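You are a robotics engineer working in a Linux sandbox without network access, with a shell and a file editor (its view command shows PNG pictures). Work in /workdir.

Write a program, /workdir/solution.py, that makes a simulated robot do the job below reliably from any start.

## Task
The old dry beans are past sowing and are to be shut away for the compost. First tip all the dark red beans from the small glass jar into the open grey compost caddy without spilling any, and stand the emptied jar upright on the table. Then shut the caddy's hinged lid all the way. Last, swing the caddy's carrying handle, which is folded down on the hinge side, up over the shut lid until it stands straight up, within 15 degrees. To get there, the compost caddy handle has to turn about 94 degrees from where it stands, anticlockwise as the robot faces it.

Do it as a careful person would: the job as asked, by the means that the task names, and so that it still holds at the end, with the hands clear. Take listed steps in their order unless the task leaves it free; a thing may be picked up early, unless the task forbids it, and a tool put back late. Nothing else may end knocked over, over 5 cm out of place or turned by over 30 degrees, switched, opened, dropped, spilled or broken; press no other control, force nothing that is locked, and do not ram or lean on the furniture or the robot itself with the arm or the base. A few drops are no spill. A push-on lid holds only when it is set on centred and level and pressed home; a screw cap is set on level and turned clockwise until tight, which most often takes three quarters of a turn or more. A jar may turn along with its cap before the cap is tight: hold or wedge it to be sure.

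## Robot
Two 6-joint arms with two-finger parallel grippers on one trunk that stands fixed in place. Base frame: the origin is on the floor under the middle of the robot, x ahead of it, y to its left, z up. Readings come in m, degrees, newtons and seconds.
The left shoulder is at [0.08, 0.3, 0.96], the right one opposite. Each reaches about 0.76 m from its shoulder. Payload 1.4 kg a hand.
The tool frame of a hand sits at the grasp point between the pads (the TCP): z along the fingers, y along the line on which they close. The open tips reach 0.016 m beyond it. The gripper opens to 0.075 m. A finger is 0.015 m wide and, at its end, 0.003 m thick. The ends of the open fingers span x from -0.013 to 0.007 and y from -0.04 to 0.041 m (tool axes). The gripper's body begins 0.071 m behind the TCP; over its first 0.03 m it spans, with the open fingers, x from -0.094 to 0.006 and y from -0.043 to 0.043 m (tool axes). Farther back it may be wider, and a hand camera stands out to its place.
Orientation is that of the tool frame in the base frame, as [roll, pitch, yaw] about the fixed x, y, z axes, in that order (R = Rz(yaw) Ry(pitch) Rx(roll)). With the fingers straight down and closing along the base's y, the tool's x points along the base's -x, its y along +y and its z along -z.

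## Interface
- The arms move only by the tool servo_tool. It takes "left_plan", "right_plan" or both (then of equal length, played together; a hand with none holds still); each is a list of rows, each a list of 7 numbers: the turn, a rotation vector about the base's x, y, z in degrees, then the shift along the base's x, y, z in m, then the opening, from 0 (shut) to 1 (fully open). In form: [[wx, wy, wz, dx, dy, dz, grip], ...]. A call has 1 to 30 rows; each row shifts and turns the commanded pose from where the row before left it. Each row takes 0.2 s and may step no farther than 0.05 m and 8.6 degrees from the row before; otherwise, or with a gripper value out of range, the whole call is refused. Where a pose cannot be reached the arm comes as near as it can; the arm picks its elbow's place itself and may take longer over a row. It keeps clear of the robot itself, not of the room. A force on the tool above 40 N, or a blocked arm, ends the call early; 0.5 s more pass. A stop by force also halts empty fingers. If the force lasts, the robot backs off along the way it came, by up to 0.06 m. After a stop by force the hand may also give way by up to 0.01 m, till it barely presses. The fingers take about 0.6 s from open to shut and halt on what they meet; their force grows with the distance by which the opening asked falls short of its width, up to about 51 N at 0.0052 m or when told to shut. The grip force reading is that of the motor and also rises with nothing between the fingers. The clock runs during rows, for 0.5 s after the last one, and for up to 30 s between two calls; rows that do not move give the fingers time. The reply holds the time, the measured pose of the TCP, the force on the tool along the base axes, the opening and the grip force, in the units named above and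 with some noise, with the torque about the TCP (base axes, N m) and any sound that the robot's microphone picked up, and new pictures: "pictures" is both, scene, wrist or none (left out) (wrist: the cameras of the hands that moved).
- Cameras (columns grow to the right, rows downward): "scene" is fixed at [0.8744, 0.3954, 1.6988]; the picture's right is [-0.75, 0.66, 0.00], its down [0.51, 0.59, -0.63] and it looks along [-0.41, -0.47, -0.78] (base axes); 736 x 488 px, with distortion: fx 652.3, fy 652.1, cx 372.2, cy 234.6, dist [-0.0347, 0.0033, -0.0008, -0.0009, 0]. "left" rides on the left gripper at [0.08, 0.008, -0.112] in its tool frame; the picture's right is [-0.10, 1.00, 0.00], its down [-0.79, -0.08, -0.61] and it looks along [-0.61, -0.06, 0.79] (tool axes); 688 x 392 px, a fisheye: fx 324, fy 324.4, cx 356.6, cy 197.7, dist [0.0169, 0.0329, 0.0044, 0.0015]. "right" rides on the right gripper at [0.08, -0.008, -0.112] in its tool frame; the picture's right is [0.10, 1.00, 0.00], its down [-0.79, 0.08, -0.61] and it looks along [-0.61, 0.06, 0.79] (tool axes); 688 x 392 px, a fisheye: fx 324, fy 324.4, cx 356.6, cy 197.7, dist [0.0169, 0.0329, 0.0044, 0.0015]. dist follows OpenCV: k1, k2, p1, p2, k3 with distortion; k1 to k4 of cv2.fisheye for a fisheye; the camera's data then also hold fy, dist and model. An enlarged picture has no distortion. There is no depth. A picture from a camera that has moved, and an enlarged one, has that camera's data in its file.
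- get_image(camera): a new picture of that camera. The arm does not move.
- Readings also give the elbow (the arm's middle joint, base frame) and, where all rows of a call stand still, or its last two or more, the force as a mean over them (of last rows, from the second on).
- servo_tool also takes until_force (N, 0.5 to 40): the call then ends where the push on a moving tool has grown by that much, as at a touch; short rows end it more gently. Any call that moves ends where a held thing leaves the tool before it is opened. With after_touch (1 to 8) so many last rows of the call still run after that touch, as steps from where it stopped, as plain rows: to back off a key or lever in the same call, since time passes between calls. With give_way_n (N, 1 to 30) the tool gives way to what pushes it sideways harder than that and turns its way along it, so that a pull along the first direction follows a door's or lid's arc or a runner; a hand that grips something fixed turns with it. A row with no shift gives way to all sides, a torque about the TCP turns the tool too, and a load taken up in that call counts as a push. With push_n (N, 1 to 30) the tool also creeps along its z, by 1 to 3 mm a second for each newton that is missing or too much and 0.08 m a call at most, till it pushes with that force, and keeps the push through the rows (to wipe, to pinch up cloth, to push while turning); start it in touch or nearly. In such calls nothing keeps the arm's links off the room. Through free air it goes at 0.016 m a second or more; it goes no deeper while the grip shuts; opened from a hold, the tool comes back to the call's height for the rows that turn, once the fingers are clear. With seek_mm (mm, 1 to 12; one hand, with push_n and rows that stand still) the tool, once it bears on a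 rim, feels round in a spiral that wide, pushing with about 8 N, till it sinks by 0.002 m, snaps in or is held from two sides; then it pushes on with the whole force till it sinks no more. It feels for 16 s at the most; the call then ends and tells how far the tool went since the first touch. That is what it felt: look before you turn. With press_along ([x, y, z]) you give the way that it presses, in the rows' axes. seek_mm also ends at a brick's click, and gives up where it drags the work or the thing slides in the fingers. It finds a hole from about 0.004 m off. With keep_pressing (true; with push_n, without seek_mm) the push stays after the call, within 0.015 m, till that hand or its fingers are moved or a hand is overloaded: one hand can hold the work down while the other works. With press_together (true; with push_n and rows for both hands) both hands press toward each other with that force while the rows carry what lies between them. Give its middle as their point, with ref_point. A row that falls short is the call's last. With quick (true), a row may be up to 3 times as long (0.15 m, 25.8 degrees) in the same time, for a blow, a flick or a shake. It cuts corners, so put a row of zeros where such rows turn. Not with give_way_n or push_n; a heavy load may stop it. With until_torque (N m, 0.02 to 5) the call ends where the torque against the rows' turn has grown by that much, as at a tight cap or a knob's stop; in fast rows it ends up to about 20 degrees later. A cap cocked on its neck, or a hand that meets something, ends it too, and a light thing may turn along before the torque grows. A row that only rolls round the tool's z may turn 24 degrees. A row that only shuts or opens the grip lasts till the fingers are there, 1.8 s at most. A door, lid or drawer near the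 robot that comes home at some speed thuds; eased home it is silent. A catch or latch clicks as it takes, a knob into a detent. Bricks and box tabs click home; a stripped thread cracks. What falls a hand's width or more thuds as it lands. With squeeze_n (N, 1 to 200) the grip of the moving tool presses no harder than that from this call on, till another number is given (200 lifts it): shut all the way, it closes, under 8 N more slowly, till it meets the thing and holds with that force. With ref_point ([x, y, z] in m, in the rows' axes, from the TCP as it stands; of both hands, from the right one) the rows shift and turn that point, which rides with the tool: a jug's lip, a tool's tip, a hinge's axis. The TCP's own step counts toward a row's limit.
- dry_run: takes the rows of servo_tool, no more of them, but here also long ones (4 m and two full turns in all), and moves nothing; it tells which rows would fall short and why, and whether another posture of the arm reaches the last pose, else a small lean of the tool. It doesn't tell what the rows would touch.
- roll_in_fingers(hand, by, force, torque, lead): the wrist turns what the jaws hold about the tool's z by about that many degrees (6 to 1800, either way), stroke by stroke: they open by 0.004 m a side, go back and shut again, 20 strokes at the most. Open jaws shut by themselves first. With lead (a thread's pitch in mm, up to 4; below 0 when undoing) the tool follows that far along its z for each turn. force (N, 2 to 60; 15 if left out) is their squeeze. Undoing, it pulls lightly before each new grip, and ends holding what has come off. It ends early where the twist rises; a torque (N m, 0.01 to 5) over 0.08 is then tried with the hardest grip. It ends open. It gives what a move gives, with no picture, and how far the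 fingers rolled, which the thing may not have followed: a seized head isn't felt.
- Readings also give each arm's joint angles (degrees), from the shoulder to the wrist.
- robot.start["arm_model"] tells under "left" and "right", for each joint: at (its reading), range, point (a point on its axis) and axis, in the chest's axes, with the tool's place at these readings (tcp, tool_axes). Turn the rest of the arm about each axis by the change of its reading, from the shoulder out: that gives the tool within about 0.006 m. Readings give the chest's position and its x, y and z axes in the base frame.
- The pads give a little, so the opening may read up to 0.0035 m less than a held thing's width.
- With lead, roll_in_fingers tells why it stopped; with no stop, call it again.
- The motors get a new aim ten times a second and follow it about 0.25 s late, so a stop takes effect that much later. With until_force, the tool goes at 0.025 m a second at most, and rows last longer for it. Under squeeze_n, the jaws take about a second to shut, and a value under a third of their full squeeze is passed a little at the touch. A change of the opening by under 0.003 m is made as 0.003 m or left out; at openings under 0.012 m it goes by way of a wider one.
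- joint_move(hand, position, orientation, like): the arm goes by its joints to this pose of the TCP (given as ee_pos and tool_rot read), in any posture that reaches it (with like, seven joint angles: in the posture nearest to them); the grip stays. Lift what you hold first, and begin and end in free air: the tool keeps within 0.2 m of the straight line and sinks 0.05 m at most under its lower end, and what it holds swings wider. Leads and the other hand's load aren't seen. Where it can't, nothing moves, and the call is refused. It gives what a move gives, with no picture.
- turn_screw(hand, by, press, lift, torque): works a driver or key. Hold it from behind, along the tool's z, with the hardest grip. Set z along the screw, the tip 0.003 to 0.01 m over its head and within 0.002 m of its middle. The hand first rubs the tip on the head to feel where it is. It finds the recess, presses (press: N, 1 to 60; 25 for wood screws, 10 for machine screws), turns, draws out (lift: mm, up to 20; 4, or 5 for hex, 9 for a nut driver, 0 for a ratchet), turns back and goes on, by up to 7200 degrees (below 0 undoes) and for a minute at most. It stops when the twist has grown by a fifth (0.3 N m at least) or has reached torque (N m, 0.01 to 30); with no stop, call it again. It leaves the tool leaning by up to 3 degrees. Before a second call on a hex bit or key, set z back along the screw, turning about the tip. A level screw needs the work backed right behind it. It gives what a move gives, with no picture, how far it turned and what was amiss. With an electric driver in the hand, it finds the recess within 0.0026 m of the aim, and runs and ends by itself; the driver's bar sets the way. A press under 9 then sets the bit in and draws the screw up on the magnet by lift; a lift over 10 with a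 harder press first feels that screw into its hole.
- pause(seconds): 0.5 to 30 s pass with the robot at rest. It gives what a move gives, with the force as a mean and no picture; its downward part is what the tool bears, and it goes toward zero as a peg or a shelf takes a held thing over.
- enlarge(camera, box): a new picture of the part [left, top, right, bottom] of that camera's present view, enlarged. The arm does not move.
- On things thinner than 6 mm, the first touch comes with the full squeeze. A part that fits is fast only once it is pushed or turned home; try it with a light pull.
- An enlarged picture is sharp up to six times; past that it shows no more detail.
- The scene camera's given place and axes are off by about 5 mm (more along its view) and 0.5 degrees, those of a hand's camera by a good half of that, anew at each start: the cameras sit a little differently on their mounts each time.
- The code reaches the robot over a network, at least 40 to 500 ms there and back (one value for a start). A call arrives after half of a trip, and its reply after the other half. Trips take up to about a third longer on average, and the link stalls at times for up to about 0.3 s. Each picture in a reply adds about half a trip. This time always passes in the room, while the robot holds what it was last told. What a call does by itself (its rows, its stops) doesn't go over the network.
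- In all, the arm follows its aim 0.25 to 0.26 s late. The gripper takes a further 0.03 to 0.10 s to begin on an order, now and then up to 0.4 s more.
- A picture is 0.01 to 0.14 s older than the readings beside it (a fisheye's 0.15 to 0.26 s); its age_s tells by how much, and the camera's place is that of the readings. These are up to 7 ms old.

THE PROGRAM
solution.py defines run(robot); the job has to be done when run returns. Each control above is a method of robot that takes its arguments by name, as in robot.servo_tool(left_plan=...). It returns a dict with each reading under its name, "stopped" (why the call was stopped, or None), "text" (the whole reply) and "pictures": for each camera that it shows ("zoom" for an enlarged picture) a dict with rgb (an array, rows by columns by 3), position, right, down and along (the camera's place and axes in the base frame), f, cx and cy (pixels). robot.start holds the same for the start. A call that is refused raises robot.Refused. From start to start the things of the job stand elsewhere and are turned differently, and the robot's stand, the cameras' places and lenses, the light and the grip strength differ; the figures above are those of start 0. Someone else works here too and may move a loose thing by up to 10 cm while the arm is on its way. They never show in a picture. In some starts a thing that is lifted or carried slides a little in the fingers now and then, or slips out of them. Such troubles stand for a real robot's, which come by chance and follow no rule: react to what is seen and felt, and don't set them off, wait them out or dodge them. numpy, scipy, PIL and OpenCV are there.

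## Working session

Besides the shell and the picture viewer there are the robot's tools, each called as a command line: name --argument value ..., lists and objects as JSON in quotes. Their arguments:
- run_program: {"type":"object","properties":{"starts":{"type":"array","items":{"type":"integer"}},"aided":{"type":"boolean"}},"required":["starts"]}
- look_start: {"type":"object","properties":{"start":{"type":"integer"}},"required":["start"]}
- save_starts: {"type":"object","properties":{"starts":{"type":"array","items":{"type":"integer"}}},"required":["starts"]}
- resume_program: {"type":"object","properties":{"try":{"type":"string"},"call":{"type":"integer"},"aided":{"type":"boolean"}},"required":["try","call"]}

Start 0 reads:
time_s: 0.0
left_ee_pos: [0.3969, 0.3, 0.8851]
left_tool_rot: [179.6, 0.0, 179.4]
left_contact_force: [-0.6, -0.1, -0.8]
left_wrist_torque: [0.06, 0.01, 0.0]
left_gripper_width: 0.075
left_grip_force: 0.0
left_joint angles: [0.2, 26.7, 0.0, 93.3, 60.0, 90.4, -0.4]
left_elbow: [0.199, 0.3001, 1.196]
right_ee_pos: [0.3981, -0.297, 0.8843]
right_tool_rot: [179.6, 0.2, -179.5]
right_contact_force: [-0.3, -0.7, -0.1]
right_wrist_torque: [-0.03, 0.03, 0.01]
right_gripper_width: 0.075
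right_grip_force: 0.1
right_joint angles: [0.3, 26.8, 0.0, 93.3, 59.7, 89.6, -0.2]
right_elbow: [0.199, -0.2989, 1.196]
chest position: [0.0001, -0.0001, 0.96]
chest axes: [[1.0, 0.0, 0.0], [0.0, 1.0, 0.0], [0.0, 0.0, 1.0]]
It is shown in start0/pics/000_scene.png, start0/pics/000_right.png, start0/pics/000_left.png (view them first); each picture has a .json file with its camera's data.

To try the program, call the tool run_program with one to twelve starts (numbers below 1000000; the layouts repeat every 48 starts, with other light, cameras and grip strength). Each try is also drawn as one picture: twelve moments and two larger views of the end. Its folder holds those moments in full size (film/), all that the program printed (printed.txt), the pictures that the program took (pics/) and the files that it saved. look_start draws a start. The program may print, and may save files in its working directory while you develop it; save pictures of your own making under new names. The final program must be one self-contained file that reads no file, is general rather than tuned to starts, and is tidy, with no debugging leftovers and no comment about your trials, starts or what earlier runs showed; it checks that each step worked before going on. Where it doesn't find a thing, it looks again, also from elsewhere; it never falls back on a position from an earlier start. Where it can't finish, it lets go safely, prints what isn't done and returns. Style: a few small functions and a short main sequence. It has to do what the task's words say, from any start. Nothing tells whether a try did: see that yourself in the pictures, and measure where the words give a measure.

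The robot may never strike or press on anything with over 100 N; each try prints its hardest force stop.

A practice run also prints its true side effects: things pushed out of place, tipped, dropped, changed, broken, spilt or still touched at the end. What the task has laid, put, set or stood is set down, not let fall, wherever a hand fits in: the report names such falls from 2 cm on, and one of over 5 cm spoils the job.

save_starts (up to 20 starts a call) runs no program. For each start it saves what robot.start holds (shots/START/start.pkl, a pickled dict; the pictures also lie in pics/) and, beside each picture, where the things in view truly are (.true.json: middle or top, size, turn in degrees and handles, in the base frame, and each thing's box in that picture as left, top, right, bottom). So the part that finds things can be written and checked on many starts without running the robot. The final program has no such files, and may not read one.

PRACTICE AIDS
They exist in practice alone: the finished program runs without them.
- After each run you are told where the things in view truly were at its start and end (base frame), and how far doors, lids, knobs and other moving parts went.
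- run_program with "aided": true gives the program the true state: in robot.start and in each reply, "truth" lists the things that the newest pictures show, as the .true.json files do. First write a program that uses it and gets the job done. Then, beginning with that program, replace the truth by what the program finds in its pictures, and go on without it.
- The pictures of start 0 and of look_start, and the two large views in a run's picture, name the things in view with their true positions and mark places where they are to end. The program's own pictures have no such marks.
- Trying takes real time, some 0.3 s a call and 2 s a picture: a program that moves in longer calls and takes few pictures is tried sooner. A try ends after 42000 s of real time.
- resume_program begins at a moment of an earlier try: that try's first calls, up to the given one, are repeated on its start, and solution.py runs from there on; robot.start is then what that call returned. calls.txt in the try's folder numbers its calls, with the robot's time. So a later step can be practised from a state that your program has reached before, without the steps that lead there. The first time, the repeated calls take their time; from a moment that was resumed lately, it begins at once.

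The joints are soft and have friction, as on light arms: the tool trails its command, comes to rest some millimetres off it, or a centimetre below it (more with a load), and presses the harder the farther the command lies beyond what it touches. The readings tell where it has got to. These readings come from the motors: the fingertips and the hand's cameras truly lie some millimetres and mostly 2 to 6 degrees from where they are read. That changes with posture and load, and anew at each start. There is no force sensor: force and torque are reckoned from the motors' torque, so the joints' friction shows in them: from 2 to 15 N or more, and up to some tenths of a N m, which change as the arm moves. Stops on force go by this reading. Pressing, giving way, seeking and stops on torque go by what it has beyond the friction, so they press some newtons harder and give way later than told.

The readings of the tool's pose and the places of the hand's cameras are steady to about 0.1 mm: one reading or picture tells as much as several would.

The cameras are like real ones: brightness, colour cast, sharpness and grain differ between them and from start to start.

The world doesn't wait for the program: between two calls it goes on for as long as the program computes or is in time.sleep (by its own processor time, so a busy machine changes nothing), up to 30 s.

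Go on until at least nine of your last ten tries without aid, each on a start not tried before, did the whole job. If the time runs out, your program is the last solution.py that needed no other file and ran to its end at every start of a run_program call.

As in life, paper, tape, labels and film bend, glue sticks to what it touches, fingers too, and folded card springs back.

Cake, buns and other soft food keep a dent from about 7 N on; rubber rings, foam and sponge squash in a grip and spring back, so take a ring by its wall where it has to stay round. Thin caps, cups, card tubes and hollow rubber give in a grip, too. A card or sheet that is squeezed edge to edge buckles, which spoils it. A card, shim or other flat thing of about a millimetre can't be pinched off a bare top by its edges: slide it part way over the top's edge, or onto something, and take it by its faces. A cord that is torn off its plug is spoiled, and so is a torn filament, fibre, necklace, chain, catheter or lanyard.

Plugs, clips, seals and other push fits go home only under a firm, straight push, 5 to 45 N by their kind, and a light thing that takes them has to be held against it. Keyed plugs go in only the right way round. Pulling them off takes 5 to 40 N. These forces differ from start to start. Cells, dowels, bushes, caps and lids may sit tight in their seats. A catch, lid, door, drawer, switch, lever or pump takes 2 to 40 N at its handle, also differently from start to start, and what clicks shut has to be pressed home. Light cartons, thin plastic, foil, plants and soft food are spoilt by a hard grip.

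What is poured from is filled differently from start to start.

```bash
cd /workdir; ls -laR . | head -50; cat start0/pics/*.json; nproc; free -g; python3 -V; pip list 2>/dev/null
```

```text
.:
total 16
drwxr-xr-x  4 agent agent 4096 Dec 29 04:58 .
drwxr-xr-x 22 root  root  4096 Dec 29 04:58 ..
drwxr-xr-x  2 agent agent 4096 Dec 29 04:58 pics
drwxr-xr-x  3 agent agent 4096 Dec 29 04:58 start0

./pics:
total 8
drwxr-xr-x 2 agent agent 4096 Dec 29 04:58 .
drwxr-xr-x 4 agent agent 4096 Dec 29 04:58 ..

./start0:
total 12
drwxr-xr-x 3 agent agent 4096 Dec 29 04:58 .
drwxr-xr-x 4 agent agent 4096 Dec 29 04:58 ..
drwxr-xr-x 2 agent agent 4096 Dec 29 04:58 pics

./start0/pics:
total 1260
drwxr-xr-x 2 agent agent   4096 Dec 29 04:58 .
drwxr-xr-x 3 agent agent   4096 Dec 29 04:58 ..
-rw-r--r-- 1 agent agent    271 Jan  1  1970 000_left.json
-rw-r--r-- 1 agent agent 344977 Jan  1  1970 000_left.png
-rw-r--r-- 1 agent agent    270 Jan  1  1970 000_right.json
-rw-r--r-- 1 agent agent 414656 Jan  1  1970 000_right.png
-rw-r--r-- 1 agent agent    277 Jan  1  1970 000_scene.json
-rw-r--r-- 1 agent agent 502716 Jan  1  1970 000_scene.png
{"position": [0.3169, 0.3072, 0.9953], "right": [0.1075, 0.9942, 0.008], "down": [0.7862, -0.09, 0.6114], "along": [0.6085, -0.0594, -0.7913], "f": 324.0, "cx": 356.6, "cy": 197.7, "fy": 324.4, "dist": [0.0169, 0.0329, 0.0044, 0.0015], "model": "fisheye", "age_s": 0.193}{"position": [0.3168, -0.3067, 0.9962], "right": [-0.107, 0.9942, 0.0077], "down": [0.7841, 0.0795, 0.6156], "along": [0.6114, 0.072, -0.788], "f": 324.0, "cx": 356.6, "cy": 197.7, "fy": 324.4, "dist": [0.0169, 0.0329, 0.0044, 0.0015], "model": "fisheye", "age_s": 0.24}{"position": [0.8744, 0.3954, 1.6988], "right": [-0.7545, 0.6563, 0.0], "down": [0.5106, 0.5871, -0.6281], "along": [-0.4122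, -0.474, -0.7781], "f": 652.3, "cx": 372.2, "cy": 234.6, "fy": 652.1, "dist": [-0.0347, 0.0033, -0.0008, -0.0009, 0], "model": "radial", "age_s": 0.029}2
               total        used        free      shared  buff/cache   available
Mem:               3           0           3           0           0           3
Swap:              0           0           0
Python 3.13.15
```

View /workdir/start0/pics/000_scene.png

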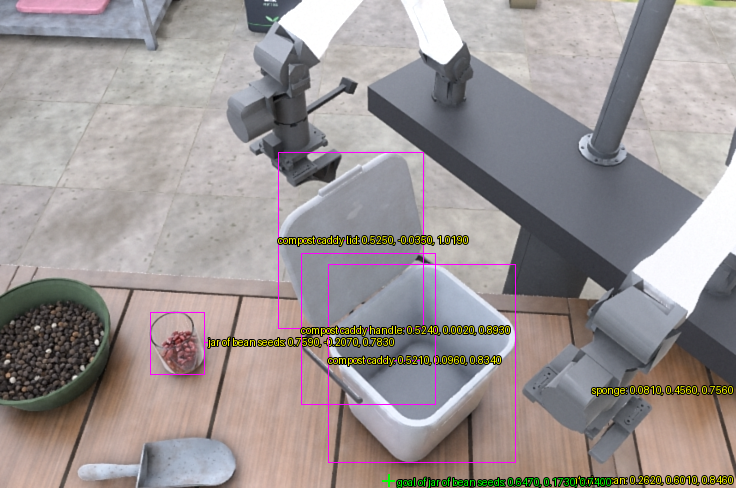

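View /workdir/start0/pics/000_right.png

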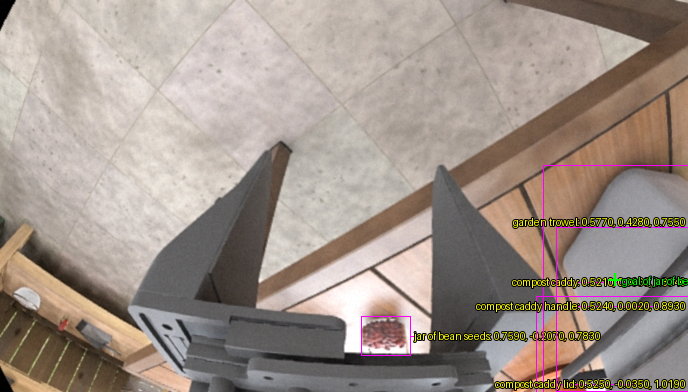

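View /workdir/start0/pics/000_left.png

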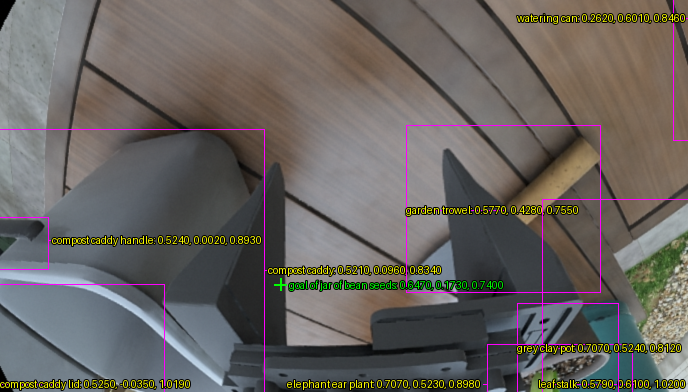

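save_starts --starts '[0,1,2,3,4,5,6,7,8,9,10,11,12,13,14,15,16,17,18,19]'

```text
shots/0: start.pkl, pics/000_scene.true.json, pics/000_right.true.json, pics/000_left.true.json
shots/1: start.pkl, pics/000_scene.true.json, pics/000_right.true.json, pics/000_left.true.json
shots/2: start.pkl, pics/000_scene.true.json, pics/000_right.true.json, pics/000_left.true.json
shots/3: start.pkl, pics/000_scene.true.json, pics/000_right.true.json, pics/000_left.true.json
shots/4: start.pkl, pics/000_scene.true.json, pics/000_right.true.json, pics/000_left.true.json
shots/5: start.pkl, pics/000_scene.true.json, pics/000_right.true.json, pics/000_left.true.json
shots/6: start.pkl, pics/000_scene.true.json, pics/000_right.true.json, pics/000_left.true.json
shots/7: start.pkl, pics/000_scene.true.json, pics/000_right.true.json, pics/000_left.true.json
shots/8: start.pkl, pics/000_scene.true.json, pics/000_right.true.json, pics/000_left.true.json
shots/9: start.pkl, pics/000_scene.true.json, pics/000_right.true.json, pics/000_left.true.json
shots/10: start.pkl, pics/000_scene.true.json, pics/000_right.true.json, pics/000_left.true.json
shots/11: start.pkl, pics/000_scene.true.json, pics/000_right.true.json, pics/000_left.true.json
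shots/12: start.pkl, pics/000_scene.true.json, pics/000_right.true.json, pics/000_left.true.json
shots/13: start.pkl, pics/000_scene.true.json, pics/000_right.true.json, pics/000_left.true.json
shots/14: start.pkl, pics/000_scene.true.json, pics/000_right.true.json, pics/000_left.true.json
shots/15: start.pkl, pics/000_scene.true.json, pics/000_right.true.json, pics/000_left.true.json
shots/16: start.pkl, pics/000_scene.true.json, pics/000_right.true.json, pics/000_left.true.json
shots/17: start.pkl, pics/000_scene.true.json, pics/000_right.true.json, pics/000_left.true.json
shots/18: start.pkl, pics/000_scene.true.json, pics/000_right.true.json, pics/000_left.true.json
shots/19: start.pkl, pics/000_scene.true.json, pics/000_right.true.json, pics/000_left.true.json
```

look_start --start 1

```text
time_s: 0.0
left_ee_pos: [0.3967, 0.3029, 0.8851]
left_tool_rot: [179.6, 0.0, -180.0]
left_contact_force: [0.8, 1.3, -0.2]
left_wrist_torque: [0.02, -0.03, 0.0]
left_gripper_width: 0.075
left_grip_force: 0.0
left_joint angles: [-0.3, 26.7, 0.0, 93.3, 60.0, 90.4, -0.3]
left_elbow: [0.1979, 0.3009, 1.196]
right_ee_pos: [0.3988, -0.297, 0.8844]
right_tool_rot: [179.5, 0.4, -179.5]
right_contact_force: [-1.0, 0.0, -0.9]
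right_wrist_torque: [0.04, -0.04, -0.02]
right_gripper_width: 0.075
right_grip_force: 0.1
right_joint angles: [0.3, 26.8, 0.0, 93.2, 59.5, 89.5, -0.2]
right_elbow: [0.1991, -0.299, 1.1959]
chest position: [-0.0, 0.0001, 0.96]
chest axes: [[1.0, 0.0, 0.0], [0.0, 1.0, 0.0], [0.0, 0.0, 1.0]]
pictures: runs/002_start1/pics/000_scene.png, runs/002_start1/pics/000_right.png, runs/002_start1/pics/000_left.png
```

```bash
cd /workdir; ls; ls shots/0 shots/0/pics; cat shots/0/pics/000_scene.true.json; echo; python3 -c "
import pickle
d=pickle.load(open('shots/0/start.pkl','rb'))
for k,v in d.items():
    if k=='pictures':
        for c,p in v.items(): print(c,{a:(b if a!='rgb' else b.shape) for a,b in p.items()})
    else: print(k,v)
"
```

```text
pics
runs
shots
start0
shots/0:
pics
start.pkl

shots/0/pics:
000_left.json
000_left.png
000_left.true.json
000_right.json
000_right.png
000_right.true.json
000_scene.json
000_scene.png
000_scene.true.json
{"time_s": 0.0, "things": [{"name": "jar of bean seeds", "centre": [0.759, -0.207, 0.783], "size": [0.068, 0.066, 0.085], "yaw": -17.0, "tilt": 0, "foot_top_z": [0.74, 0.825], "box": [150, 312, 204, 374]}, {"name": "compost caddy", "centre": [0.521, 0.096, 0.834], "size": [0.216, 0.19, 0.188], "yaw": -178.0, "tilt": 0, "foot_top_z": [0.74, 0.928], "box": [328, 264, 515, 462]}, {"name": "patio table", "top": [0.647, 0.173, 0.74], "size": [2.08, 0.69], "yaw": -45.0}, {"name": "compost caddy lid", "centre": [0.525, -0.035, 1.019], "handles": [[0.526, -0.064, 1.115]], "moves": "turns", "axis": [1.0, 0.03, 0.0], "pivot": [0.524, 0.001, 0.929], "now": 108.0, "shut_open": [0.0, 108.0], "box": [278, 152, 423, 328]}, {"name": "compost caddy handle", "centre": [0.524, 0.002, 0.893], "handles": [[0.525, -0.031, 0.891]], "moves": "turns", "axis":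 [-1.0, -0.03, 0.0], "pivot": [0.521, 0.096, 0.9], "now": -94.0, "shut_open": [-94.0, 94.0], "box": [301, 253, 435, 404]}, {"name": "garden trowel", "centre": [0.577, 0.428, 0.755], "size": [0.29, 0.07, 0.03], "yaw": -37.0, "tilt": 0, "foot_top_z": [0.74, 0.77]}, {"name": "watering can", "centre": [0.262, 0.601, 0.846], "size": [0.321, 0.104, 0.211], "yaw": 135.0, "tilt": 0, "foot_top_z": [0.74, 0.951], "handles": [[0.212, 0.651, 0.942]], "box": [736, 480, 755, 491]}, {"name": "sponge", "centre": [0.081, 0.456, 0.756], "corners": [[0.134, 0.446, 0.743], [0.071, 0.509, 0.743], [0.028, 0.467, 0.743], [0.092, 0.403, 0.769]], "top_z": 0.772, "box": [738, 372, 761, 404]}, {"name": "leaf stalk", "centre": [0.579, 0.61, 1.02], "moves": "turns", "axis": [0.71, 0.71, 0.0], "pivot": [0.719, 0.512, 1.026], "now": -0.0, "shut_open": [0.0, 60.0]}, {"name": "elephant ear plant", "centre": [0.707, 0.523, 0.898], "size": [0.116, 0.114, 0.302], "yaw": -45.0, "tilt": 0, "foot_top_z": [0.747, 1.049]}, {"name": "grey clay pot", "centre": [0.707, 0.524, 0.812], "size": [0.131, 0.131, 0.144], "yaw": -45.0, "tilt": 0, "foot_top_z": [0.74, 0.884]}]}
stopped None
text time_s: 0.0
left_ee_pos: [0.3969, 0.3, 0.8851]
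left_tool_rot: [179.6, 0.0, 179.4]
left_contact_force: [-0.6, -0.1, -0.8]
left_wrist_torque: [0.06, 0.01, 0.0]
left_gripper_width: 0.075
left_grip_force: 0.0
left_joint angles: [0.2, 26.7, 0.0, 93.3, 60.0, 90.4, -0.4]
left_elbow: [0.199, 0.3001, 1.196]
right_ee_pos: [0.3981, -0.297, 0.8843]
right_tool_rot: [179.6, 0.2, -179.5]
right_contact_force: [-0.3, -0.7, -0.1]
right_wrist_torque: [-0.03, 0.03, 0.01]
right_gripper_width: 0.075
right_grip_force: 0.1
right_joint angles: [0.3, 26.8, 0.0, 93.3, 59.7, 89.6, -0.2]
right_elbow: [0.199, -0.2989, 1.196]
chest position: [0.0001, -0.0001, 0.96]
chest axes: [[1.0, 0.0, 0.0], [0.0, 1.0, 0.0], [0.0, 0.0, 1.0]]
time_s 0.0
left_ee_pos [0.3969, 0.3, 0.8851]
left_tool_rot [179.6, 0.0, 179.4]
left_contact_force [-0.6, -0.1, -0.8]
left_wrist_torque [0.06, 0.01, 0.0]
left_gripper_width 0.075
left_grip_force 0.0
left_joint angles [0.2, 26.7, 0.0, 93.3, 60.0, 90.4, -0.4]
left_elbow [0.199, 0.3001, 1.196]
right_ee_pos [0.3981, -0.297, 0.8843]
right_tool_rot [179.6, 0.2, -179.5]
right_contact_force [-0.3, -0.7, -0.1]
right_wrist_torque [-0.03, 0.03, 0.01]
right_gripper_width 0.075
right_grip_force 0.1
right_joint angles [0.3, 26.8, 0.0, 93.3, 59.7, 89.6, -0.2]
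right_elbow [0.199, -0.2989, 1.196]
chest position [0.0001, -0.0001, 0.96]
chest axes [[1.0, 0.0, 0.0], [0.0, 1.0, 0.0], [0.0, 0.0, 1.0]]
scene {'position': array([0.8744, 0.3954, 1.6988]), 'right': array([-0.7545,  0.6563,  0.    ]), 'down': array([ 0.5106,  0.5871, -0.6281]), 'along': array([-0.4122, -0.474 , -0.7781]), 'f': 652.3, 'cx': 372.2, 'cy': 234.6, 'fy': 652.1, 'dist': array([-0.0347,  0.0033, -0.0008, -0.0009,  0.    ]), 'model': 'radial', 'age_s': 0.029, 'rgb': (488, 736, 3)}
right {'position': array([ 0.3168, -0.3067,  0.9962]), 'right': array([-0.107 ,  0.9942,  0.0077]), 'down': array([0.7841, 0.0795, 0.6156]), 'along': array([ 0.6114,  0.072 , -0.788 ]), 'f': 324.0, 'cx': 356.6, 'cy': 197.7, 'fy': 324.4, 'dist': array([0.0169, 0.0329, 0.0044, 0.0015]), 'model': 'fisheye', 'age_s': 0.24, 'rgb': (392, 688, 3)}
left {'position': array([0.3169, 0.3072, 0.9953]), 'right': array([0.1075, 0.9942, 0.008 ]), 'down': array([ 0.7862, -0.09  ,  0.6114]), 'along': array([ 0.6085, -0.0594, -0.7913]), 'f': 324.0, 'cx': 356.6, 'cy': 197.7, 'fy': 324.4, 'dist': array([0.0169, 0.0329, 0.0044, 0.0015]), 'model': 'fisheye', 'age_s': 0.193, 'rgb': (392, 688, 3)}
arm_model {'left': {'at': [0.19, 26.68, 0.0, 93.3, 60.03, 90.37, -0.38], 'range': [[-148.0, 173.0], [-88.0, 118.0], [0.0, 0.0], [2.0, 175.0], [-88.0, 88.0], [2.0, 178.0], [-118.0, 118.0]], 'point': [[0.06, 0.3, -0.0409], [0.08, 0.2999, 0.0], [0.08, 0.2999, 0.0], [0.1986, 0.2995, 0.2359], [0.4407, 0.2987, 0.1654], [0.4802, 0.2986, 0.0914], [0.4407, 0.299, 0.0561]], 'axis': [[0.0, 0.0, -1.0], [0.0034, 1.0, 0.0], [0.0, 0.0, 0.0], [0.0034, 1.0, 0.0], [0.0034, 1.0, 0.0], [1.0, -0.0034, -0.0003], [0.0002, -0.0065, 1.0]], 'slides': [False, False, False, False, False, False, False], 'tcp': [0.3967, 0.3002, -0.0749], 'tool_axes':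 [[-1.0, 0.01, 0.0003], [0.01, 0.9999, 0.0065], [-0.0002, 0.0065, -1.0]]}, 'right': {'at': [0.34, 26.82, 0.0, 93.26, 59.72, 89.62, -0.21], 'range': [[-148.0, 173.0], [-88.0, 118.0], [0.0, 0.0], [2.0, 175.0], [-88.0, 88.0], [2.0, 178.0], [-118.0, 118.0]], 'point': [[0.06, -0.3, -0.0409], [0.08, -0.2999, 0.0], [0.08, -0.2999, 0.0], [0.1991, -0.2991, 0.2356], [0.4412, -0.2977, 0.1647], [0.4809, -0.2975, 0.0909], [0.4416, -0.2975, 0.0554]], 'axis': [[0.0, 0.0, 1.0], [-0.006, 1.0, 0.0], [0.0, 0.0, 0.0], [-0.006, 1.0, 0.0], [-0.006, 1.0, 0.0], [-1.0, -0.006, -0.0035], [0.0035, 0.0066, -1.0]], 'slides': [False, False, False, False, False, False, False], 'tcp': [0.398, -0.297, -0.0757], 'tool_axes': [[-1.0, -0.0096, -0.0035], [-0.0096, 0.9999, 0.0066], [0.0035, 0.0066, -1.0]]}}
```

View /workdir/runs/002_start1/pics/000_scene.png

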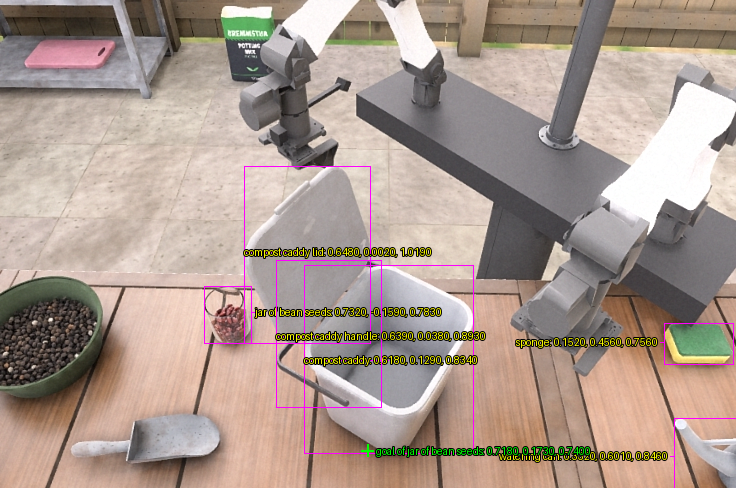

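save_starts --starts '[20,21,22,23,24,25,26,27,28,29,30,31,32,33,34,35,36,37,38,39]'

```text
shots/20: start.pkl, pics/000_scene.true.json, pics/000_right.true.json, pics/000_left.true.json
shots/21: start.pkl, pics/000_scene.true.json, pics/000_right.true.json, pics/000_left.true.json
shots/22: start.pkl, pics/000_scene.true.json, pics/000_right.true.json, pics/000_left.true.json
shots/23: start.pkl, pics/000_scene.true.json, pics/000_right.true.json, pics/000_left.true.json
shots/24: start.pkl, pics/000_scene.true.json, pics/000_right.true.json, pics/000_left.true.json
shots/25: start.pkl, pics/000_scene.true.json, pics/000_right.true.json, pics/000_left.true.json
shots/26: start.pkl, pics/000_scene.true.json, pics/000_right.true.json, pics/000_left.true.json
shots/27: start.pkl, pics/000_scene.true.json, pics/000_right.true.json, pics/000_left.true.json
shots/28: start.pkl, pics/000_scene.true.json, pics/000_right.true.json, pics/000_left.true.json
shots/29: start.pkl, pics/000_scene.true.json, pics/000_right.true.json, pics/000_left.true.json
shots/30: start.pkl, pics/000_scene.true.json, pics/000_right.true.json, pics/000_left.true.json
shots/31: start.pkl, pics/000_scene.true.json, pics/000_right.true.json, pics/000_left.true.json
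shots/32: start.pkl, pics/000_scene.true.json, pics/000_right.true.json, pics/000_left.true.json
shots/33: start.pkl, pics/000_scene.true.json, pics/000_right.true.json, pics/000_left.true.json
shots/34: start.pkl, pics/000_scene.true.json, pics/000_right.true.json, pics/000_left.true.json
shots/35: start.pkl, pics/000_scene.true.json, pics/000_right.true.json, pics/000_left.true.json
shots/36: start.pkl, pics/000_scene.true.json, pics/000_right.true.json, pics/000_left.true.json
shots/37: start.pkl, pics/000_scene.true.json, pics/000_right.true.json, pics/000_left.true.json
shots/38: start.pkl, pics/000_scene.true.json, pics/000_right.true.json, pics/000_left.true.json
shots/39: start.pkl, pics/000_scene.true.json, pics/000_right.true.json, pics/000_left.true.json
```

```bash
cd /workdir; mkdir -p dev; cat > dev/tab.py <<'E'
import json,pickle,glob,numpy as np,os
for s in sorted(int(x) for x in os.listdir('shots')):
    T={}
    for c in ['left','right','scene']:
        for t in json.load(open(f'shots/{s}/pics/000_{c}.true.json'))['things']:
            if c=='scene' or t['name'] not in T: T[t['name']]=t
    d=pickle.load(open(f'shots/{s}/start.pkl','rb'))
    j=T['jar of bean seeds'];c=T['compost caddy'];l=T['compost caddy lid'];h=T['compost caddy handle'];tb=T['patio table']
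    p=d['pictures']['scene']
    print(s,'jar',j['centre'],j['size'],'cad',c['centre'],c['size'],c['yaw'],'lid',l['now'],l['axis'][:2],'h',h['now'],'tab',tb['top'],tb['yaw'],'cam',p['position'],p['f'],p['rgb'].shape)
E
python3 dev/tab.py
```

```text
0 jar [0.759, -0.207, 0.783] [0.068, 0.066, 0.085] cad [0.521, 0.096, 0.834] [0.216, 0.19, 0.188] -178.0 lid 108.0 [1.0, 0.03] h -94.0 tab [0.647, 0.173, 0.74] -45.0 cam [0.8744 0.3954 1.6988] 652.3 (488, 736, 3)
1 jar [0.732, -0.159, 0.783] [0.068, 0.066, 0.085] cad [0.618, 0.129, 0.834] [0.216, 0.19, 0.188] -167.0 lid 108.0 [0.97, 0.23] h -94.0 tab [0.718, 0.173, 0.74] -45.0 cam [0.9615 0.4273 1.6204] 570.4 (488, 736, 3)
2 jar [0.767, -0.062, 0.783] [0.068, 0.066, 0.085] cad [0.587, 0.121, 0.834] [0.216, 0.19, 0.188] -138.0 lid 108.0 [0.75, 0.67] h -94.0 tab [0.718, 0.103, 0.74] -45.0 cam [0.792  0.9565 1.7153] 652.3 (488, 736, 3)
3 jar [0.687, -0.183, 0.783] [0.068, 0.066, 0.085] cad [0.629, 0.084, 0.834] [0.216, 0.19, 0.188] 153.0 lid 108.0 [0.89, -0.45] h -94.0 tab [0.682, 0.138, 0.74] -45.0 cam [0.9061 0.4127 1.6323] 629.8 (488, 736, 3)
4 jar [0.8, -0.129, 0.783] [0.068, 0.066, 0.085] cad [0.506, 0.1, 0.834] [0.216, 0.19, 0.188] 173.0 lid 108.0 [0.99, -0.13] h -94.0 tab [0.718, 0.103, 0.74] -45.0 cam [1.0152 0.409  1.6   ] 604.2 (488, 736, 3)
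5 jar [0.665, -0.083, 0.783] [0.068, 0.066, 0.085] cad [0.458, 0.184, 0.834] [0.216, 0.19, 0.188] 35.0 lid 108.0 [-0.82, -0.57] h -94.0 tab [0.647, 0.173, 0.74] -45.0 cam [ 0.4134 -0.4769  1.7366] 596.7 (488, 736, 3)
6 jar [0.791, -0.144, 0.783] [0.068, 0.066, 0.085] cad [0.497, 0.105, 0.834] [0.216, 0.19, 0.188] 59.0 lid 108.0 [-0.51, -0.86] h -94.0 tab [0.682, 0.138, 0.74] -45.0 cam [1.3427 0.4512 1.811 ] 652.3 (488, 736, 3)
7 jar [0.648, -0.176, 0.783] [0.068, 0.066, 0.085] cad [0.574, 0.006, 0.834] [0.216, 0.19, 0.188] -155.0 lid 108.0 [0.9, 0.43] h -94.0 tab [0.682, 0.138, 0.74] -45.0 cam [ 0.9413 -0.2864  1.6691] 469.9 (488, 736, 3)
8 jar [0.604, -0.233, 0.783] [0.068, 0.066, 0.085] cad [0.554, 0.038, 0.834] [0.216, 0.19, 0.188] 169.0 lid 108.0 [0.98, -0.2] h -94.0 tab [0.682, 0.138, 0.74] -45.0 cam [1.1709 0.421  1.8845] 652.3 (488, 736, 3)
9 jar [0.77, -0.131, 0.783] [0.068, 0.066, 0.085] cad [0.54, 0.037, 0.834] [0.216, 0.19, 0.188] 50.0 lid 108.0 [-0.64, -0.77] h -94.0 tab [0.682, 0.138, 0.74] -45.0 cam [ 0.8005 -0.6851  1.5615] 556.5 (488, 736, 3)Traceback (most recent call last):
  File "/workdir/dev/tab.py", line 8, in <module>
    j=T['jar of bean seeds'];c=T['compost caddy'];l=T['compost caddy lid'];h=T['compost caddy handle'];tb=T['patio table']
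                                                                                                          ~^^^^^^^^^^^^^^^
KeyError: 'patio table'
```

```bash
cd /workdir; cat > dev/mont.py <<'E'
import pickle,numpy as np,sys,cv2
def mont(ims,cols,scale=1):
    ims=[cv2.resize(i,None,fx=scale,fy=scale,interpolation=cv2.INTER_AREA if scale<1 else cv2.INTER_CUBIC) for i in ims]
    h=max(i.shape[0] for i in ims);w=max(i.shape[1] for i in ims)
    rows=(len(ims)+cols-1)//cols
    out=np.zeros((rows*h,cols*w,3),np.uint8)
    for k,i in enumerate(ims): out[k//cols*h:k//cols*h+i.shape[0],k%cols*w:k%cols*w+i.shape[1]]=i
    return out
if __name__=='__main__':
    cam=sys.argv[1];ss=list(map(int,sys.argv[3:]))
    ims=[]
    for s in ss:
        im=pickle.load(open(f'shots/{s}/start.pkl','rb'))['pictures'][cam]['rgb'][:,:,::-1].copy()
        cv2.putText(im,str(s),(10,40),0,1.3,(0,0,255),3)
        ims.append(im)
    cv2.imwrite(sys.argv[2],mont(ims,4,0.62))
E
python3 dev/mont.py scene dev/m0.png $(seq 0 15); python3 dev/mont.py scene dev/m1.png $(seq 16 31)
```

```text
(no output)
```

View /workdir/dev/m0.png

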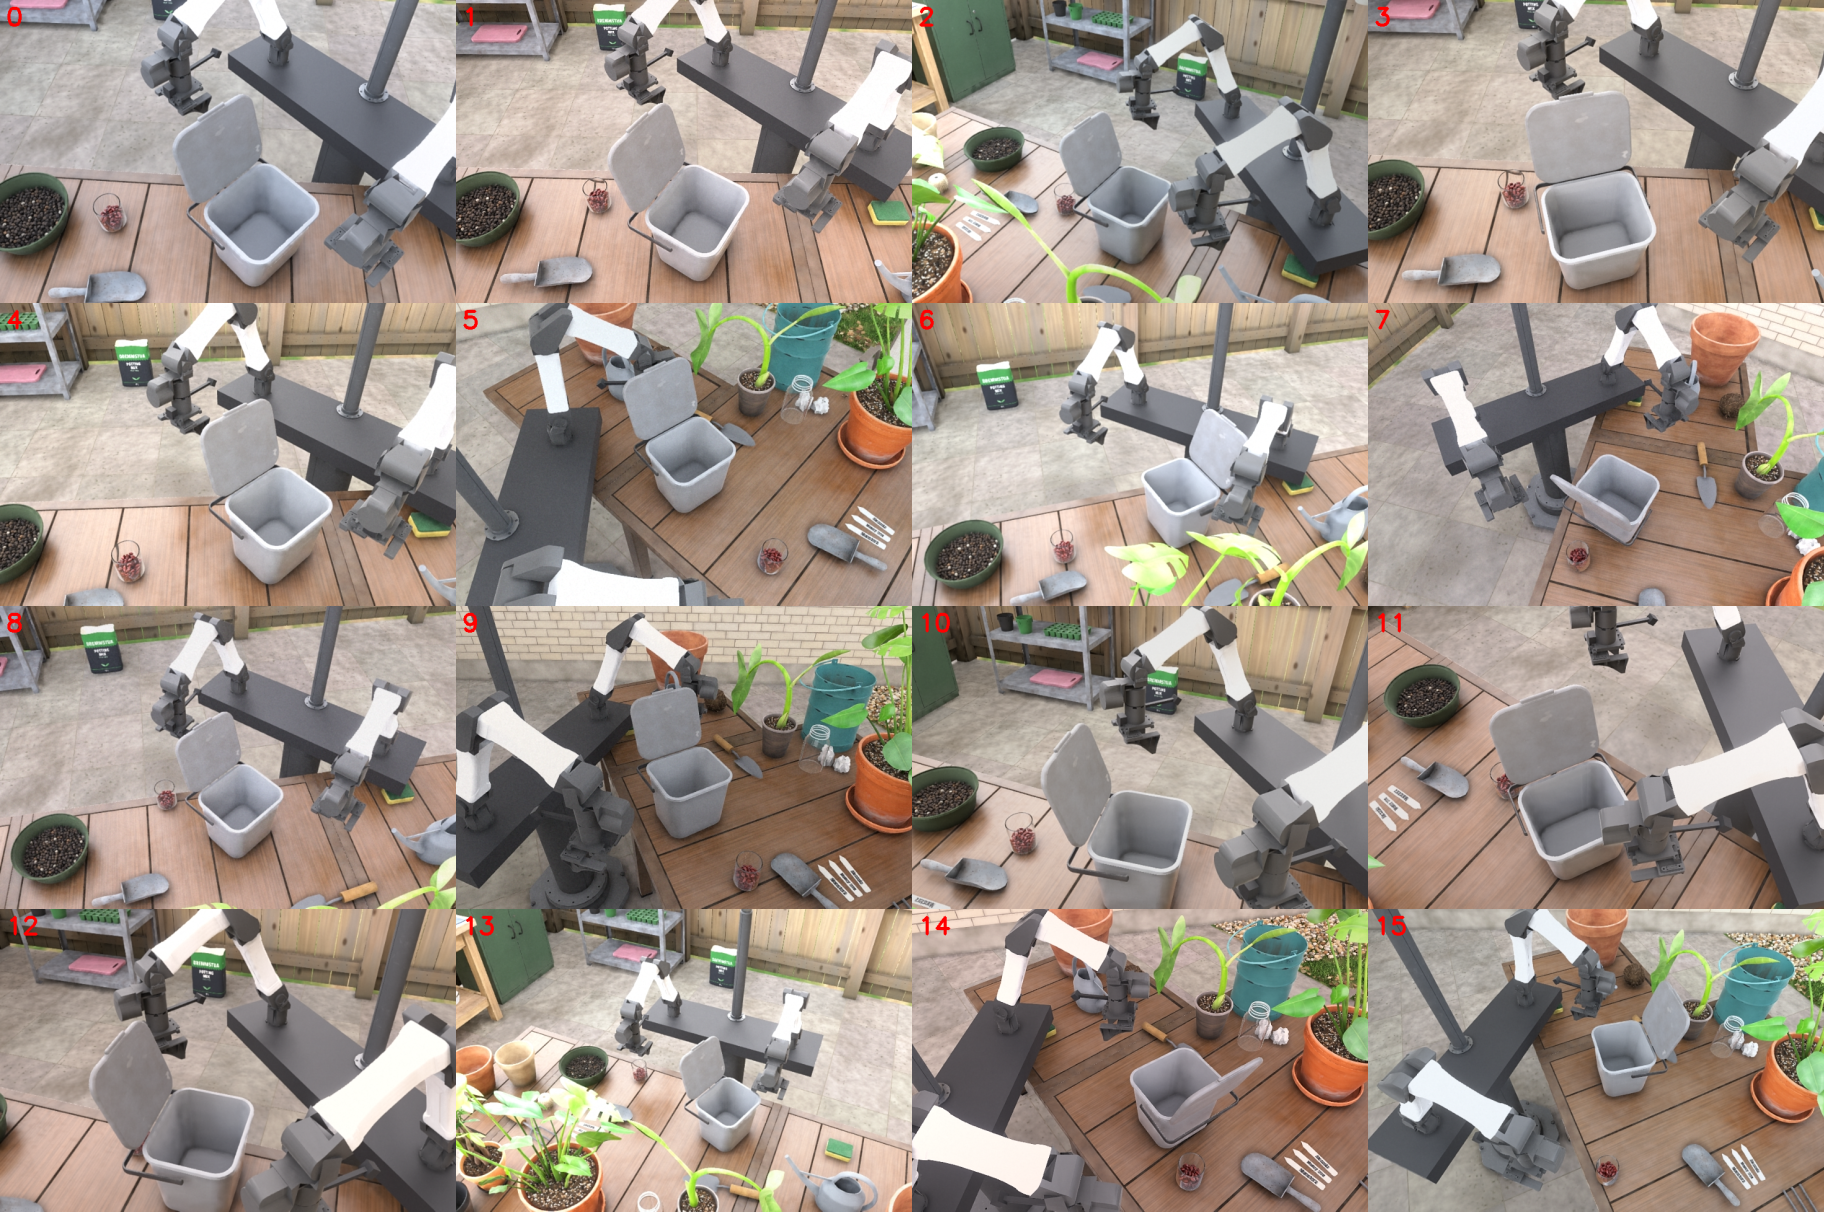

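save_starts --starts '[40,41,42,43,44,45,46,47,48,49,50,51,52,53,54,55,56,57,58,59]'

```text
shots/40: start.pkl, pics/000_scene.true.json, pics/000_right.true.json, pics/000_left.true.json
shots/41: start.pkl, pics/000_scene.true.json, pics/000_right.true.json, pics/000_left.true.json
shots/42: start.pkl, pics/000_scene.true.json, pics/000_right.true.json, pics/000_left.true.json
shots/43: start.pkl, pics/000_scene.true.json, pics/000_right.true.json, pics/000_left.true.json
shots/44: start.pkl, pics/000_scene.true.json, pics/000_right.true.json, pics/000_left.true.json
shots/45: start.pkl, pics/000_scene.true.json, pics/000_right.true.json, pics/000_left.true.json
shots/46: start.pkl, pics/000_scene.true.json, pics/000_right.true.json, pics/000_left.true.json
shots/47: start.pkl, pics/000_scene.true.json, pics/000_right.true.json, pics/000_left.true.json
shots/48: start.pkl, pics/000_scene.true.json, pics/000_right.true.json, pics/000_left.true.json
shots/49: start.pkl, pics/000_scene.true.json, pics/000_right.true.json, pics/000_left.true.json
shots/50: start.pkl, pics/000_scene.true.json, pics/000_right.true.json, pics/000_left.true.json
shots/51: start.pkl, pics/000_scene.true.json, pics/000_right.true.json, pics/000_left.true.json
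shots/52: start.pkl, pics/000_scene.true.json, pics/000_right.true.json, pics/000_left.true.json
shots/53: start.pkl, pics/000_scene.true.json, pics/000_right.true.json, pics/000_left.true.json
shots/54: start.pkl, pics/000_scene.true.json, pics/000_right.true.json, pics/000_left.true.json
shots/55: start.pkl, pics/000_scene.true.json, pics/000_right.true.json, pics/000_left.true.json
shots/56: start.pkl, pics/000_scene.true.json, pics/000_right.true.json, pics/000_left.true.json
shots/57: start.pkl, pics/000_scene.true.json, pics/000_right.true.json, pics/000_left.true.json
shots/58: start.pkl, pics/000_scene.true.json, pics/000_right.true.json, pics/000_left.true.json
shots/59: start.pkl, pics/000_scene.true.json, pics/000_right.true.json, pics/000_left.true.json
```

```bash
cd /workdir; cat > dev/tab.py <<'E'
import json,pickle,glob,numpy as np,os
for s in sorted(int(x) for x in os.listdir('shots')):
    T={}
    for c in ['left','right','scene']:
        for t in json.load(open(f'shots/{s}/pics/000_{c}.true.json'))['things']:
            if c=='scene' or t['name'] not in T: T[t['name']]=t
    d=pickle.load(open(f'shots/{s}/start.pkl','rb'))
    j=T.get('jar of bean seeds',{});c=T['compost caddy'];l=T['compost caddy lid'];h=T.get('compost caddy handle',{});tb=T.get('patio table',{})
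    p=d['pictures']['scene']
    hd=np.array(l['pivot'][:2])-c['centre'][:2]
    print(s,'jar',j.get('centre'),'cad',c['centre'][:2],c['size'][0],'hingedir %4.0f'%np.degrees(np.arctan2(hd[1],hd[0])),l['now'],h.get('now'),'tab',tb.get('top'),tb.get('yaw'),'cam',p['position'].round(2),p['f'])
E
python3 dev/tab.py
```

```text
0 jar [0.759, -0.207, 0.783] cad [0.521, 0.096] 0.216 hingedir  -88 108.0 -94.0 tab [0.647, 0.173, 0.74] -45.0 cam [0.87 0.4  1.7 ] 652.3
1 jar [0.732, -0.159, 0.783] cad [0.618, 0.129] 0.216 hingedir  -77 108.0 -94.0 tab [0.718, 0.173, 0.74] -45.0 cam [0.96 0.43 1.62] 570.4
2 jar [0.767, -0.062, 0.783] cad [0.587, 0.121] 0.216 hingedir  -48 108.0 -94.0 tab [0.718, 0.103, 0.74] -45.0 cam [0.79 0.96 1.72] 652.3
3 jar [0.687, -0.183, 0.783] cad [0.629, 0.084] 0.216 hingedir -117 108.0 -94.0 tab [0.682, 0.138, 0.74] -45.0 cam [0.91 0.41 1.63] 629.8
4 jar [0.8, -0.129, 0.783] cad [0.506, 0.1] 0.216 hingedir  -97 108.0 -94.0 tab [0.718, 0.103, 0.74] -45.0 cam [1.02 0.41 1.6 ] 604.2
5 jar [0.665, -0.083, 0.783] cad [0.458, 0.184] 0.216 hingedir  124 108.0 -94.0 tab [0.647, 0.173, 0.74] -45.0 cam [ 0.41 -0.48  1.74] 596.7
6 jar [0.791, -0.144, 0.783] cad [0.497, 0.105] 0.216 hingedir  150 108.0 -94.0 tab [0.682, 0.138, 0.74] -45.0 cam [1.34 0.45 1.81] 652.3
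7 jar [0.648, -0.176, 0.783] cad [0.574, 0.006] 0.216 hingedir  -65 108.0 -94.0 tab [0.682, 0.138, 0.74] -45.0 cam [ 0.94 -0.29  1.67] 469.9
8 jar [0.604, -0.233, 0.783] cad [0.554, 0.038] 0.216 hingedir -102 108.0 -94.0 tab [0.682, 0.138, 0.74] -45.0 cam [1.17 0.42 1.88] 652.3
9 jar [0.77, -0.131, 0.783] cad [0.54, 0.037] 0.216 hingedir  141 108.0 -94.0 tab [0.682, 0.138, 0.74] -45.0 cam [ 0.8  -0.69  1.56] 556.5
10 jar [0.804, -0.183, 0.783] cad [0.57, 0.05] 0.216 hingedir  -39 108.0 -94.0 tab None None cam [0.82 0.61 1.53] 652.3
11 jar [0.75, 0.001, 0.783] cad [0.579, 0.181] 0.216 hingedir  -73 108.0 -94.0 tab [0.718, 0.173, 0.74] -45.0 cam [0.58 0.59 1.68] 652.3
12 jar [0.576, -0.137, 0.783] cad [0.481, 0.035] 0.216 hingedir  -45 108.0 -94.0 tab None None cam [0.7  0.55 1.56] 652.3
13 jar [0.432, -0.3, 0.783] cad [0.562, 0.171] 0.216 hingedir -109 108.0 -94.0 tab [0.68, 0.015, 0.74] -90.0 cam [1.55 0.45 2.1 ] 652.3
14 jar [0.683, -0.103, 0.783] cad [0.63, 0.081] 0.216 hingedir  -50 108.0 -94.0 tab None None cam [ 0.61 -0.52  1.66] 572.9
15 jar [0.617, -0.208, 0.783] cad [0.533, 0.165] 0.216 hingedir   35 108.0 -94.0 tab [0.682, 0.138, 0.74] -45.0 cam [ 0.68 -0.47  1.7 ] 471.7
16 jar [0.694, -0.133, 0.783] cad [0.506, 0.011] 0.216 hingedir  118 108.0 -94.0 tab [0.682, 0.138, 0.74] -45.0 cam [ 0.95 -0.4   1.64] 482.9
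17 jar [0.655, -0.235, 0.783] cad [0.5, -0.019] 0.216 hingedir  110 108.0 -94.0 tab [0.647, 0.173, 0.74] -45.0 cam [ 0.55 -0.62  1.69] 599.2
18 jar [0.715, 0.002, 0.783] cad [0.508, 0.083] 0.216 hingedir   48 108.0 -94.0 tab [0.753, 0.209, 0.74] -45.0 cam [ 0.5  -0.71  1.5 ] 644.4
19 jar [0.607, -0.199, 0.783] cad [0.604, 0.084] 0.216 hingedir -163 108.0 -94.0 tab None None cam [ 1.06 -0.28  1.57] 503.8
20 jar [0.796, -0.093, 0.783] cad [0.6, 0.068] 0.216 hingedir   92 108.0 -94.0 tab [0.718, 0.173, 0.74] -45.0 cam [ 1.07 -0.33  1.64] 479.6
21 jar [0.745, -0.105, 0.783] cad [0.512, 0.052] 0.216 hingedir  -22 108.0 -94.0 tab [0.682, 0.138, 0.74] -45.0 cam [ 0.78 -0.63  1.6 ] 541.3
22 jar [0.82, -0.293, 0.783] cad [0.493, 0.147] 0.216 hingedir  -20 108.0 -94.0 tab [0.718, 0.103, 0.74] -45.0 cam [ 1.64 -0.89  2.  ] 652.3
23 jar [0.724, -0.266, 0.783] cad [0.533, -0.003] 0.216 hingedir  118 108.0 -94.0 tab [0.682, 0.138, 0.74] -45.0 cam [ 0.88 -0.51  1.72] 477.9
24 jar [0.769, -0.033, 0.783] cad [0.474, 0.1] 0.216 hingedir   59 108.0 -94.0 tab [0.718, 0.173, 0.74] -45.0 cam [ 0.51 -0.62  1.69] 652.3
25 jar [0.605, -0.033, 0.783] cad [0.402, 0.169] 0.216 hingedir   76 108.0 -94.0 tab [0.647, 0.173, 0.74] -45.0 cam [ 0.81 -0.52  1.51] 500.9
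26 jar [0.597, -0.179, 0.783] cad [0.613, 0.094] 0.216 hingedir  157 108.0 -94.0 tab [0.83, -0.035, 0.74] -90.0 cam [ 0.7  -0.68  1.97] 652.3
27 jar [0.704, -0.107, 0.783] cad [0.617, 0.137] 0.216 hingedir  159 108.0 -94.0 tab [0.83, 0.065, 0.74] -90.0 cam [0.3  0.76 1.95] 652.3
28 jar [0.664, -0.152, 0.783] cad [0.488, -0.02] 0.216 hingedir  -17 108.0 -94.0 tab None None cam [1.2  0.54 1.76] 652.3
29 jar [0.769, -0.043, 0.783] cad [0.579, 0.087] 0.216 hingedir   37 108.0 -94.0 tab [0.682, 0.209, 0.74] -45.0 cam [ 0.04 -0.59  2.03] 652.3
30 jar [0.691, -0.211, 0.783] cad [0.586, 0.103] 0.216 hingedir -135 108.0 -94.0 tab [0.682, 0.138, 0.74] -45.0 cam [1.08 0.1  1.64] 571.9
31 jar [0.708, -0.094, 0.783] cad [0.44, 0.059] 0.216 hingedir  -22 108.0 -94.0 tab [0.647, 0.173, 0.74] -45.0 cam [0.99 0.4  1.53] 535.6
32 jar [0.657, -0.105, 0.783] cad [0.612, 0.125] 0.216 hingedir  135 106.8 -94.0 tab [0.83, 0.065, 0.74] -90.0 cam [ 0.7  -0.94  1.72] 652.3
33 jar [0.771, -0.177, 0.783] cad [0.437, 0.164] 0.216 hingedir  -57 108.0 -94.0 tab [0.718, 0.173, 0.74] -45.0 cam [ 0.19 -0.53  1.74] 508.5
34 jar [0.804, -0.152, 0.783] cad [0.483, -0.003] 0.216 hingedir  -57 108.0 -94.0 tab [0.682, 0.138, 0.74] -45.0 cam [0.26 0.45 1.75] 652.3
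35 jar [0.666, -0.191, 0.783] cad [0.55, 0.071] 0.216 hingedir  116 108.0 -94.0 tab [0.682, 0.209, 0.74] -45.0 cam [ 0.72 -0.6   1.6 ] 510.3
36 jar [0.641, -0.282, 0.783] cad [0.548, 0.114] 0.216 hingedir   94 108.0 -94.0 tab [0.78, 0.015, 0.74] -90.0 cam [ 0.14 -0.62  1.59] 498.4
37 jar [0.769, -0.287, 0.783] cad [0.571, -0.107] 0.216 hingedir  145 108.0 -94.0 tab [0.718, 0.103, 0.74] -45.0 cam [1.18 0.02 1.63] 535.7
38 jar [0.645, -0.194, 0.783] cad [0.534, -0.008] 0.216 hingedir   87 108.0 -94.0 tab [0.718, 0.103, 0.74] -45.0 cam [ 1.3  -0.37  1.82] 652.3
39 jar [0.764, -0.212, 0.783] cad [0.648, 0.093] 0.216 hingedir   62 108.0 -94.0 tab None None cam [ 0.98 -0.48  1.64] 468.3
40 jar [0.282, -0.659, 0.783] cad [0.414, -0.238] 0.216 hingedir   97 108.0 -94.0 tab [0.58, -0.385, 0.74] -90.0 cam [0.77 0.29 1.79] 652.3
41 jar [0.492, -0.242, 0.783] cad [0.504, 0.074] 0.216 hingedir   78 108.0 -94.0 tab [0.68, -0.085, 0.74] -90.0 cam [ 0.89 -0.36  1.65] 501.4
42 jar [0.595, -0.155, 0.783] cad [0.489, 0.024] 0.216 hingedir -104 108.0 -94.0 tab None None cam [0.98 0.28 1.57] 564.0
43 jar [0.742, -0.209, 0.783] cad [0.653, 0.04] 0.216 hingedir  156 108.0 -94.0 tab [0.88, 0.015, 0.74] -90.0 cam [ 0.81 -0.66  1.55] 479.2
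44 jar [0.634, -0.151, 0.783] cad [0.608, 0.051] 0.216 hingedir  155 108.0 -94.0 tab None None cam [0.34 0.5  1.67] 652.3
45 jar [0.603, -0.203, 0.783] cad [0.609, 0.027] 0.216 hingedir  168 108.0 -94.0 tab [0.83, -0.035, 0.74] -90.0 cam [1.06 0.4  1.99] 652.3
46 jar [0.743, -0.107, 0.783] cad [0.559, -0.016] 0.216 hingedir  138 108.0 -94.0 tab None None cam [ 0.59 -0.73  1.57] 648.6
47 jar [0.496, -0.244, 0.783] cad [0.51, 0.174] 0.216 hingedir -106 108.0 -94.0 tab [0.63, 0.065, 0.74] -90.0 cam [0.89 0.31 1.67] 642.9
48 jar [0.759, -0.207, 0.783] cad [0.521, 0.096] 0.216 hingedir  -88 108.0 -94.0 tab [0.647, 0.173, 0.74] -45.0 cam [0.83 0.39 1.72] 652.3
49 jar [0.732, -0.159, 0.783] cad [0.618, 0.129] 0.216 hingedir  -77 108.0 -94.0 tab [0.718, 0.173, 0.74] -45.0 cam [1.05 0.5  1.99] 652.3
50 jar [0.767, -0.062, 0.783] cad [0.587, 0.121] 0.216 hingedir  -48 108.0 -94.0 tab [0.718, 0.103, 0.74] -45.0 cam [0.84 0.51 1.64] 652.3
51 jar [0.687, -0.183, 0.783] cad [0.629, 0.084] 0.216 hingedir -117 108.0 -94.0 tab [0.682, 0.138, 0.74] -45.0 cam [1.09 0.18 1.59] 519.2
52 jar [0.8, -0.129, 0.783] cad [0.506, 0.1] 0.216 hingedir  -97 108.0 -94.0 tab [0.718, 0.103, 0.74] -45.0 cam [0.83 0.53 1.62] 652.3
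53 jar [0.665, -0.083, 0.783] cad [0.458, 0.184] 0.216 hingedir  124 108.0 -94.0 tab [0.647, 0.173, 0.74] -45.0 cam [0.95 0.31 1.67] 554.0
54 jar [0.791, -0.144, 0.783] cad [0.497, 0.105] 0.216 hingedir  150 108.0 -94.0 tab [0.682, 0.138, 0.74] -45.0 cam [ 1.03 -0.87  1.78] 652.3
55 jar [0.648, -0.176, 0.783] cad [0.574, 0.006] 0.216 hingedir  -65 108.0 -94.0 tab None None cam [ 0.1  -0.38  1.7 ] 652.3
56 jar [0.604, -0.233, 0.783] cad [0.554, 0.038] 0.216 hingedir -102 108.0 -94.0 tab [0.682, 0.138, 0.74] -45.0 cam [1.03 0.26 1.58] 549.2
57 jar [0.77, -0.131, 0.783] cad [0.54, 0.037] 0.216 hingedir  141 108.0 -94.0 tab [0.682, 0.138, 0.74] -45.0 cam [0.34 0.49 1.73] 652.3
58 jar [0.804, -0.183, 0.783] cad [0.57, 0.05] 0.216 hingedir  -39 108.0 -94.0 tab [0.718, 0.103, 0.74] -45.0 cam [0.7  0.45 1.74] 652.3
59 jar [0.75, 0.001, 0.783] cad [0.579, 0.181] 0.216 hingedir  -73 108.0 -94.0 tab [0.718, 0.173, 0.74] -45.0 cam [0.75 0.45 1.74] 652.3
```

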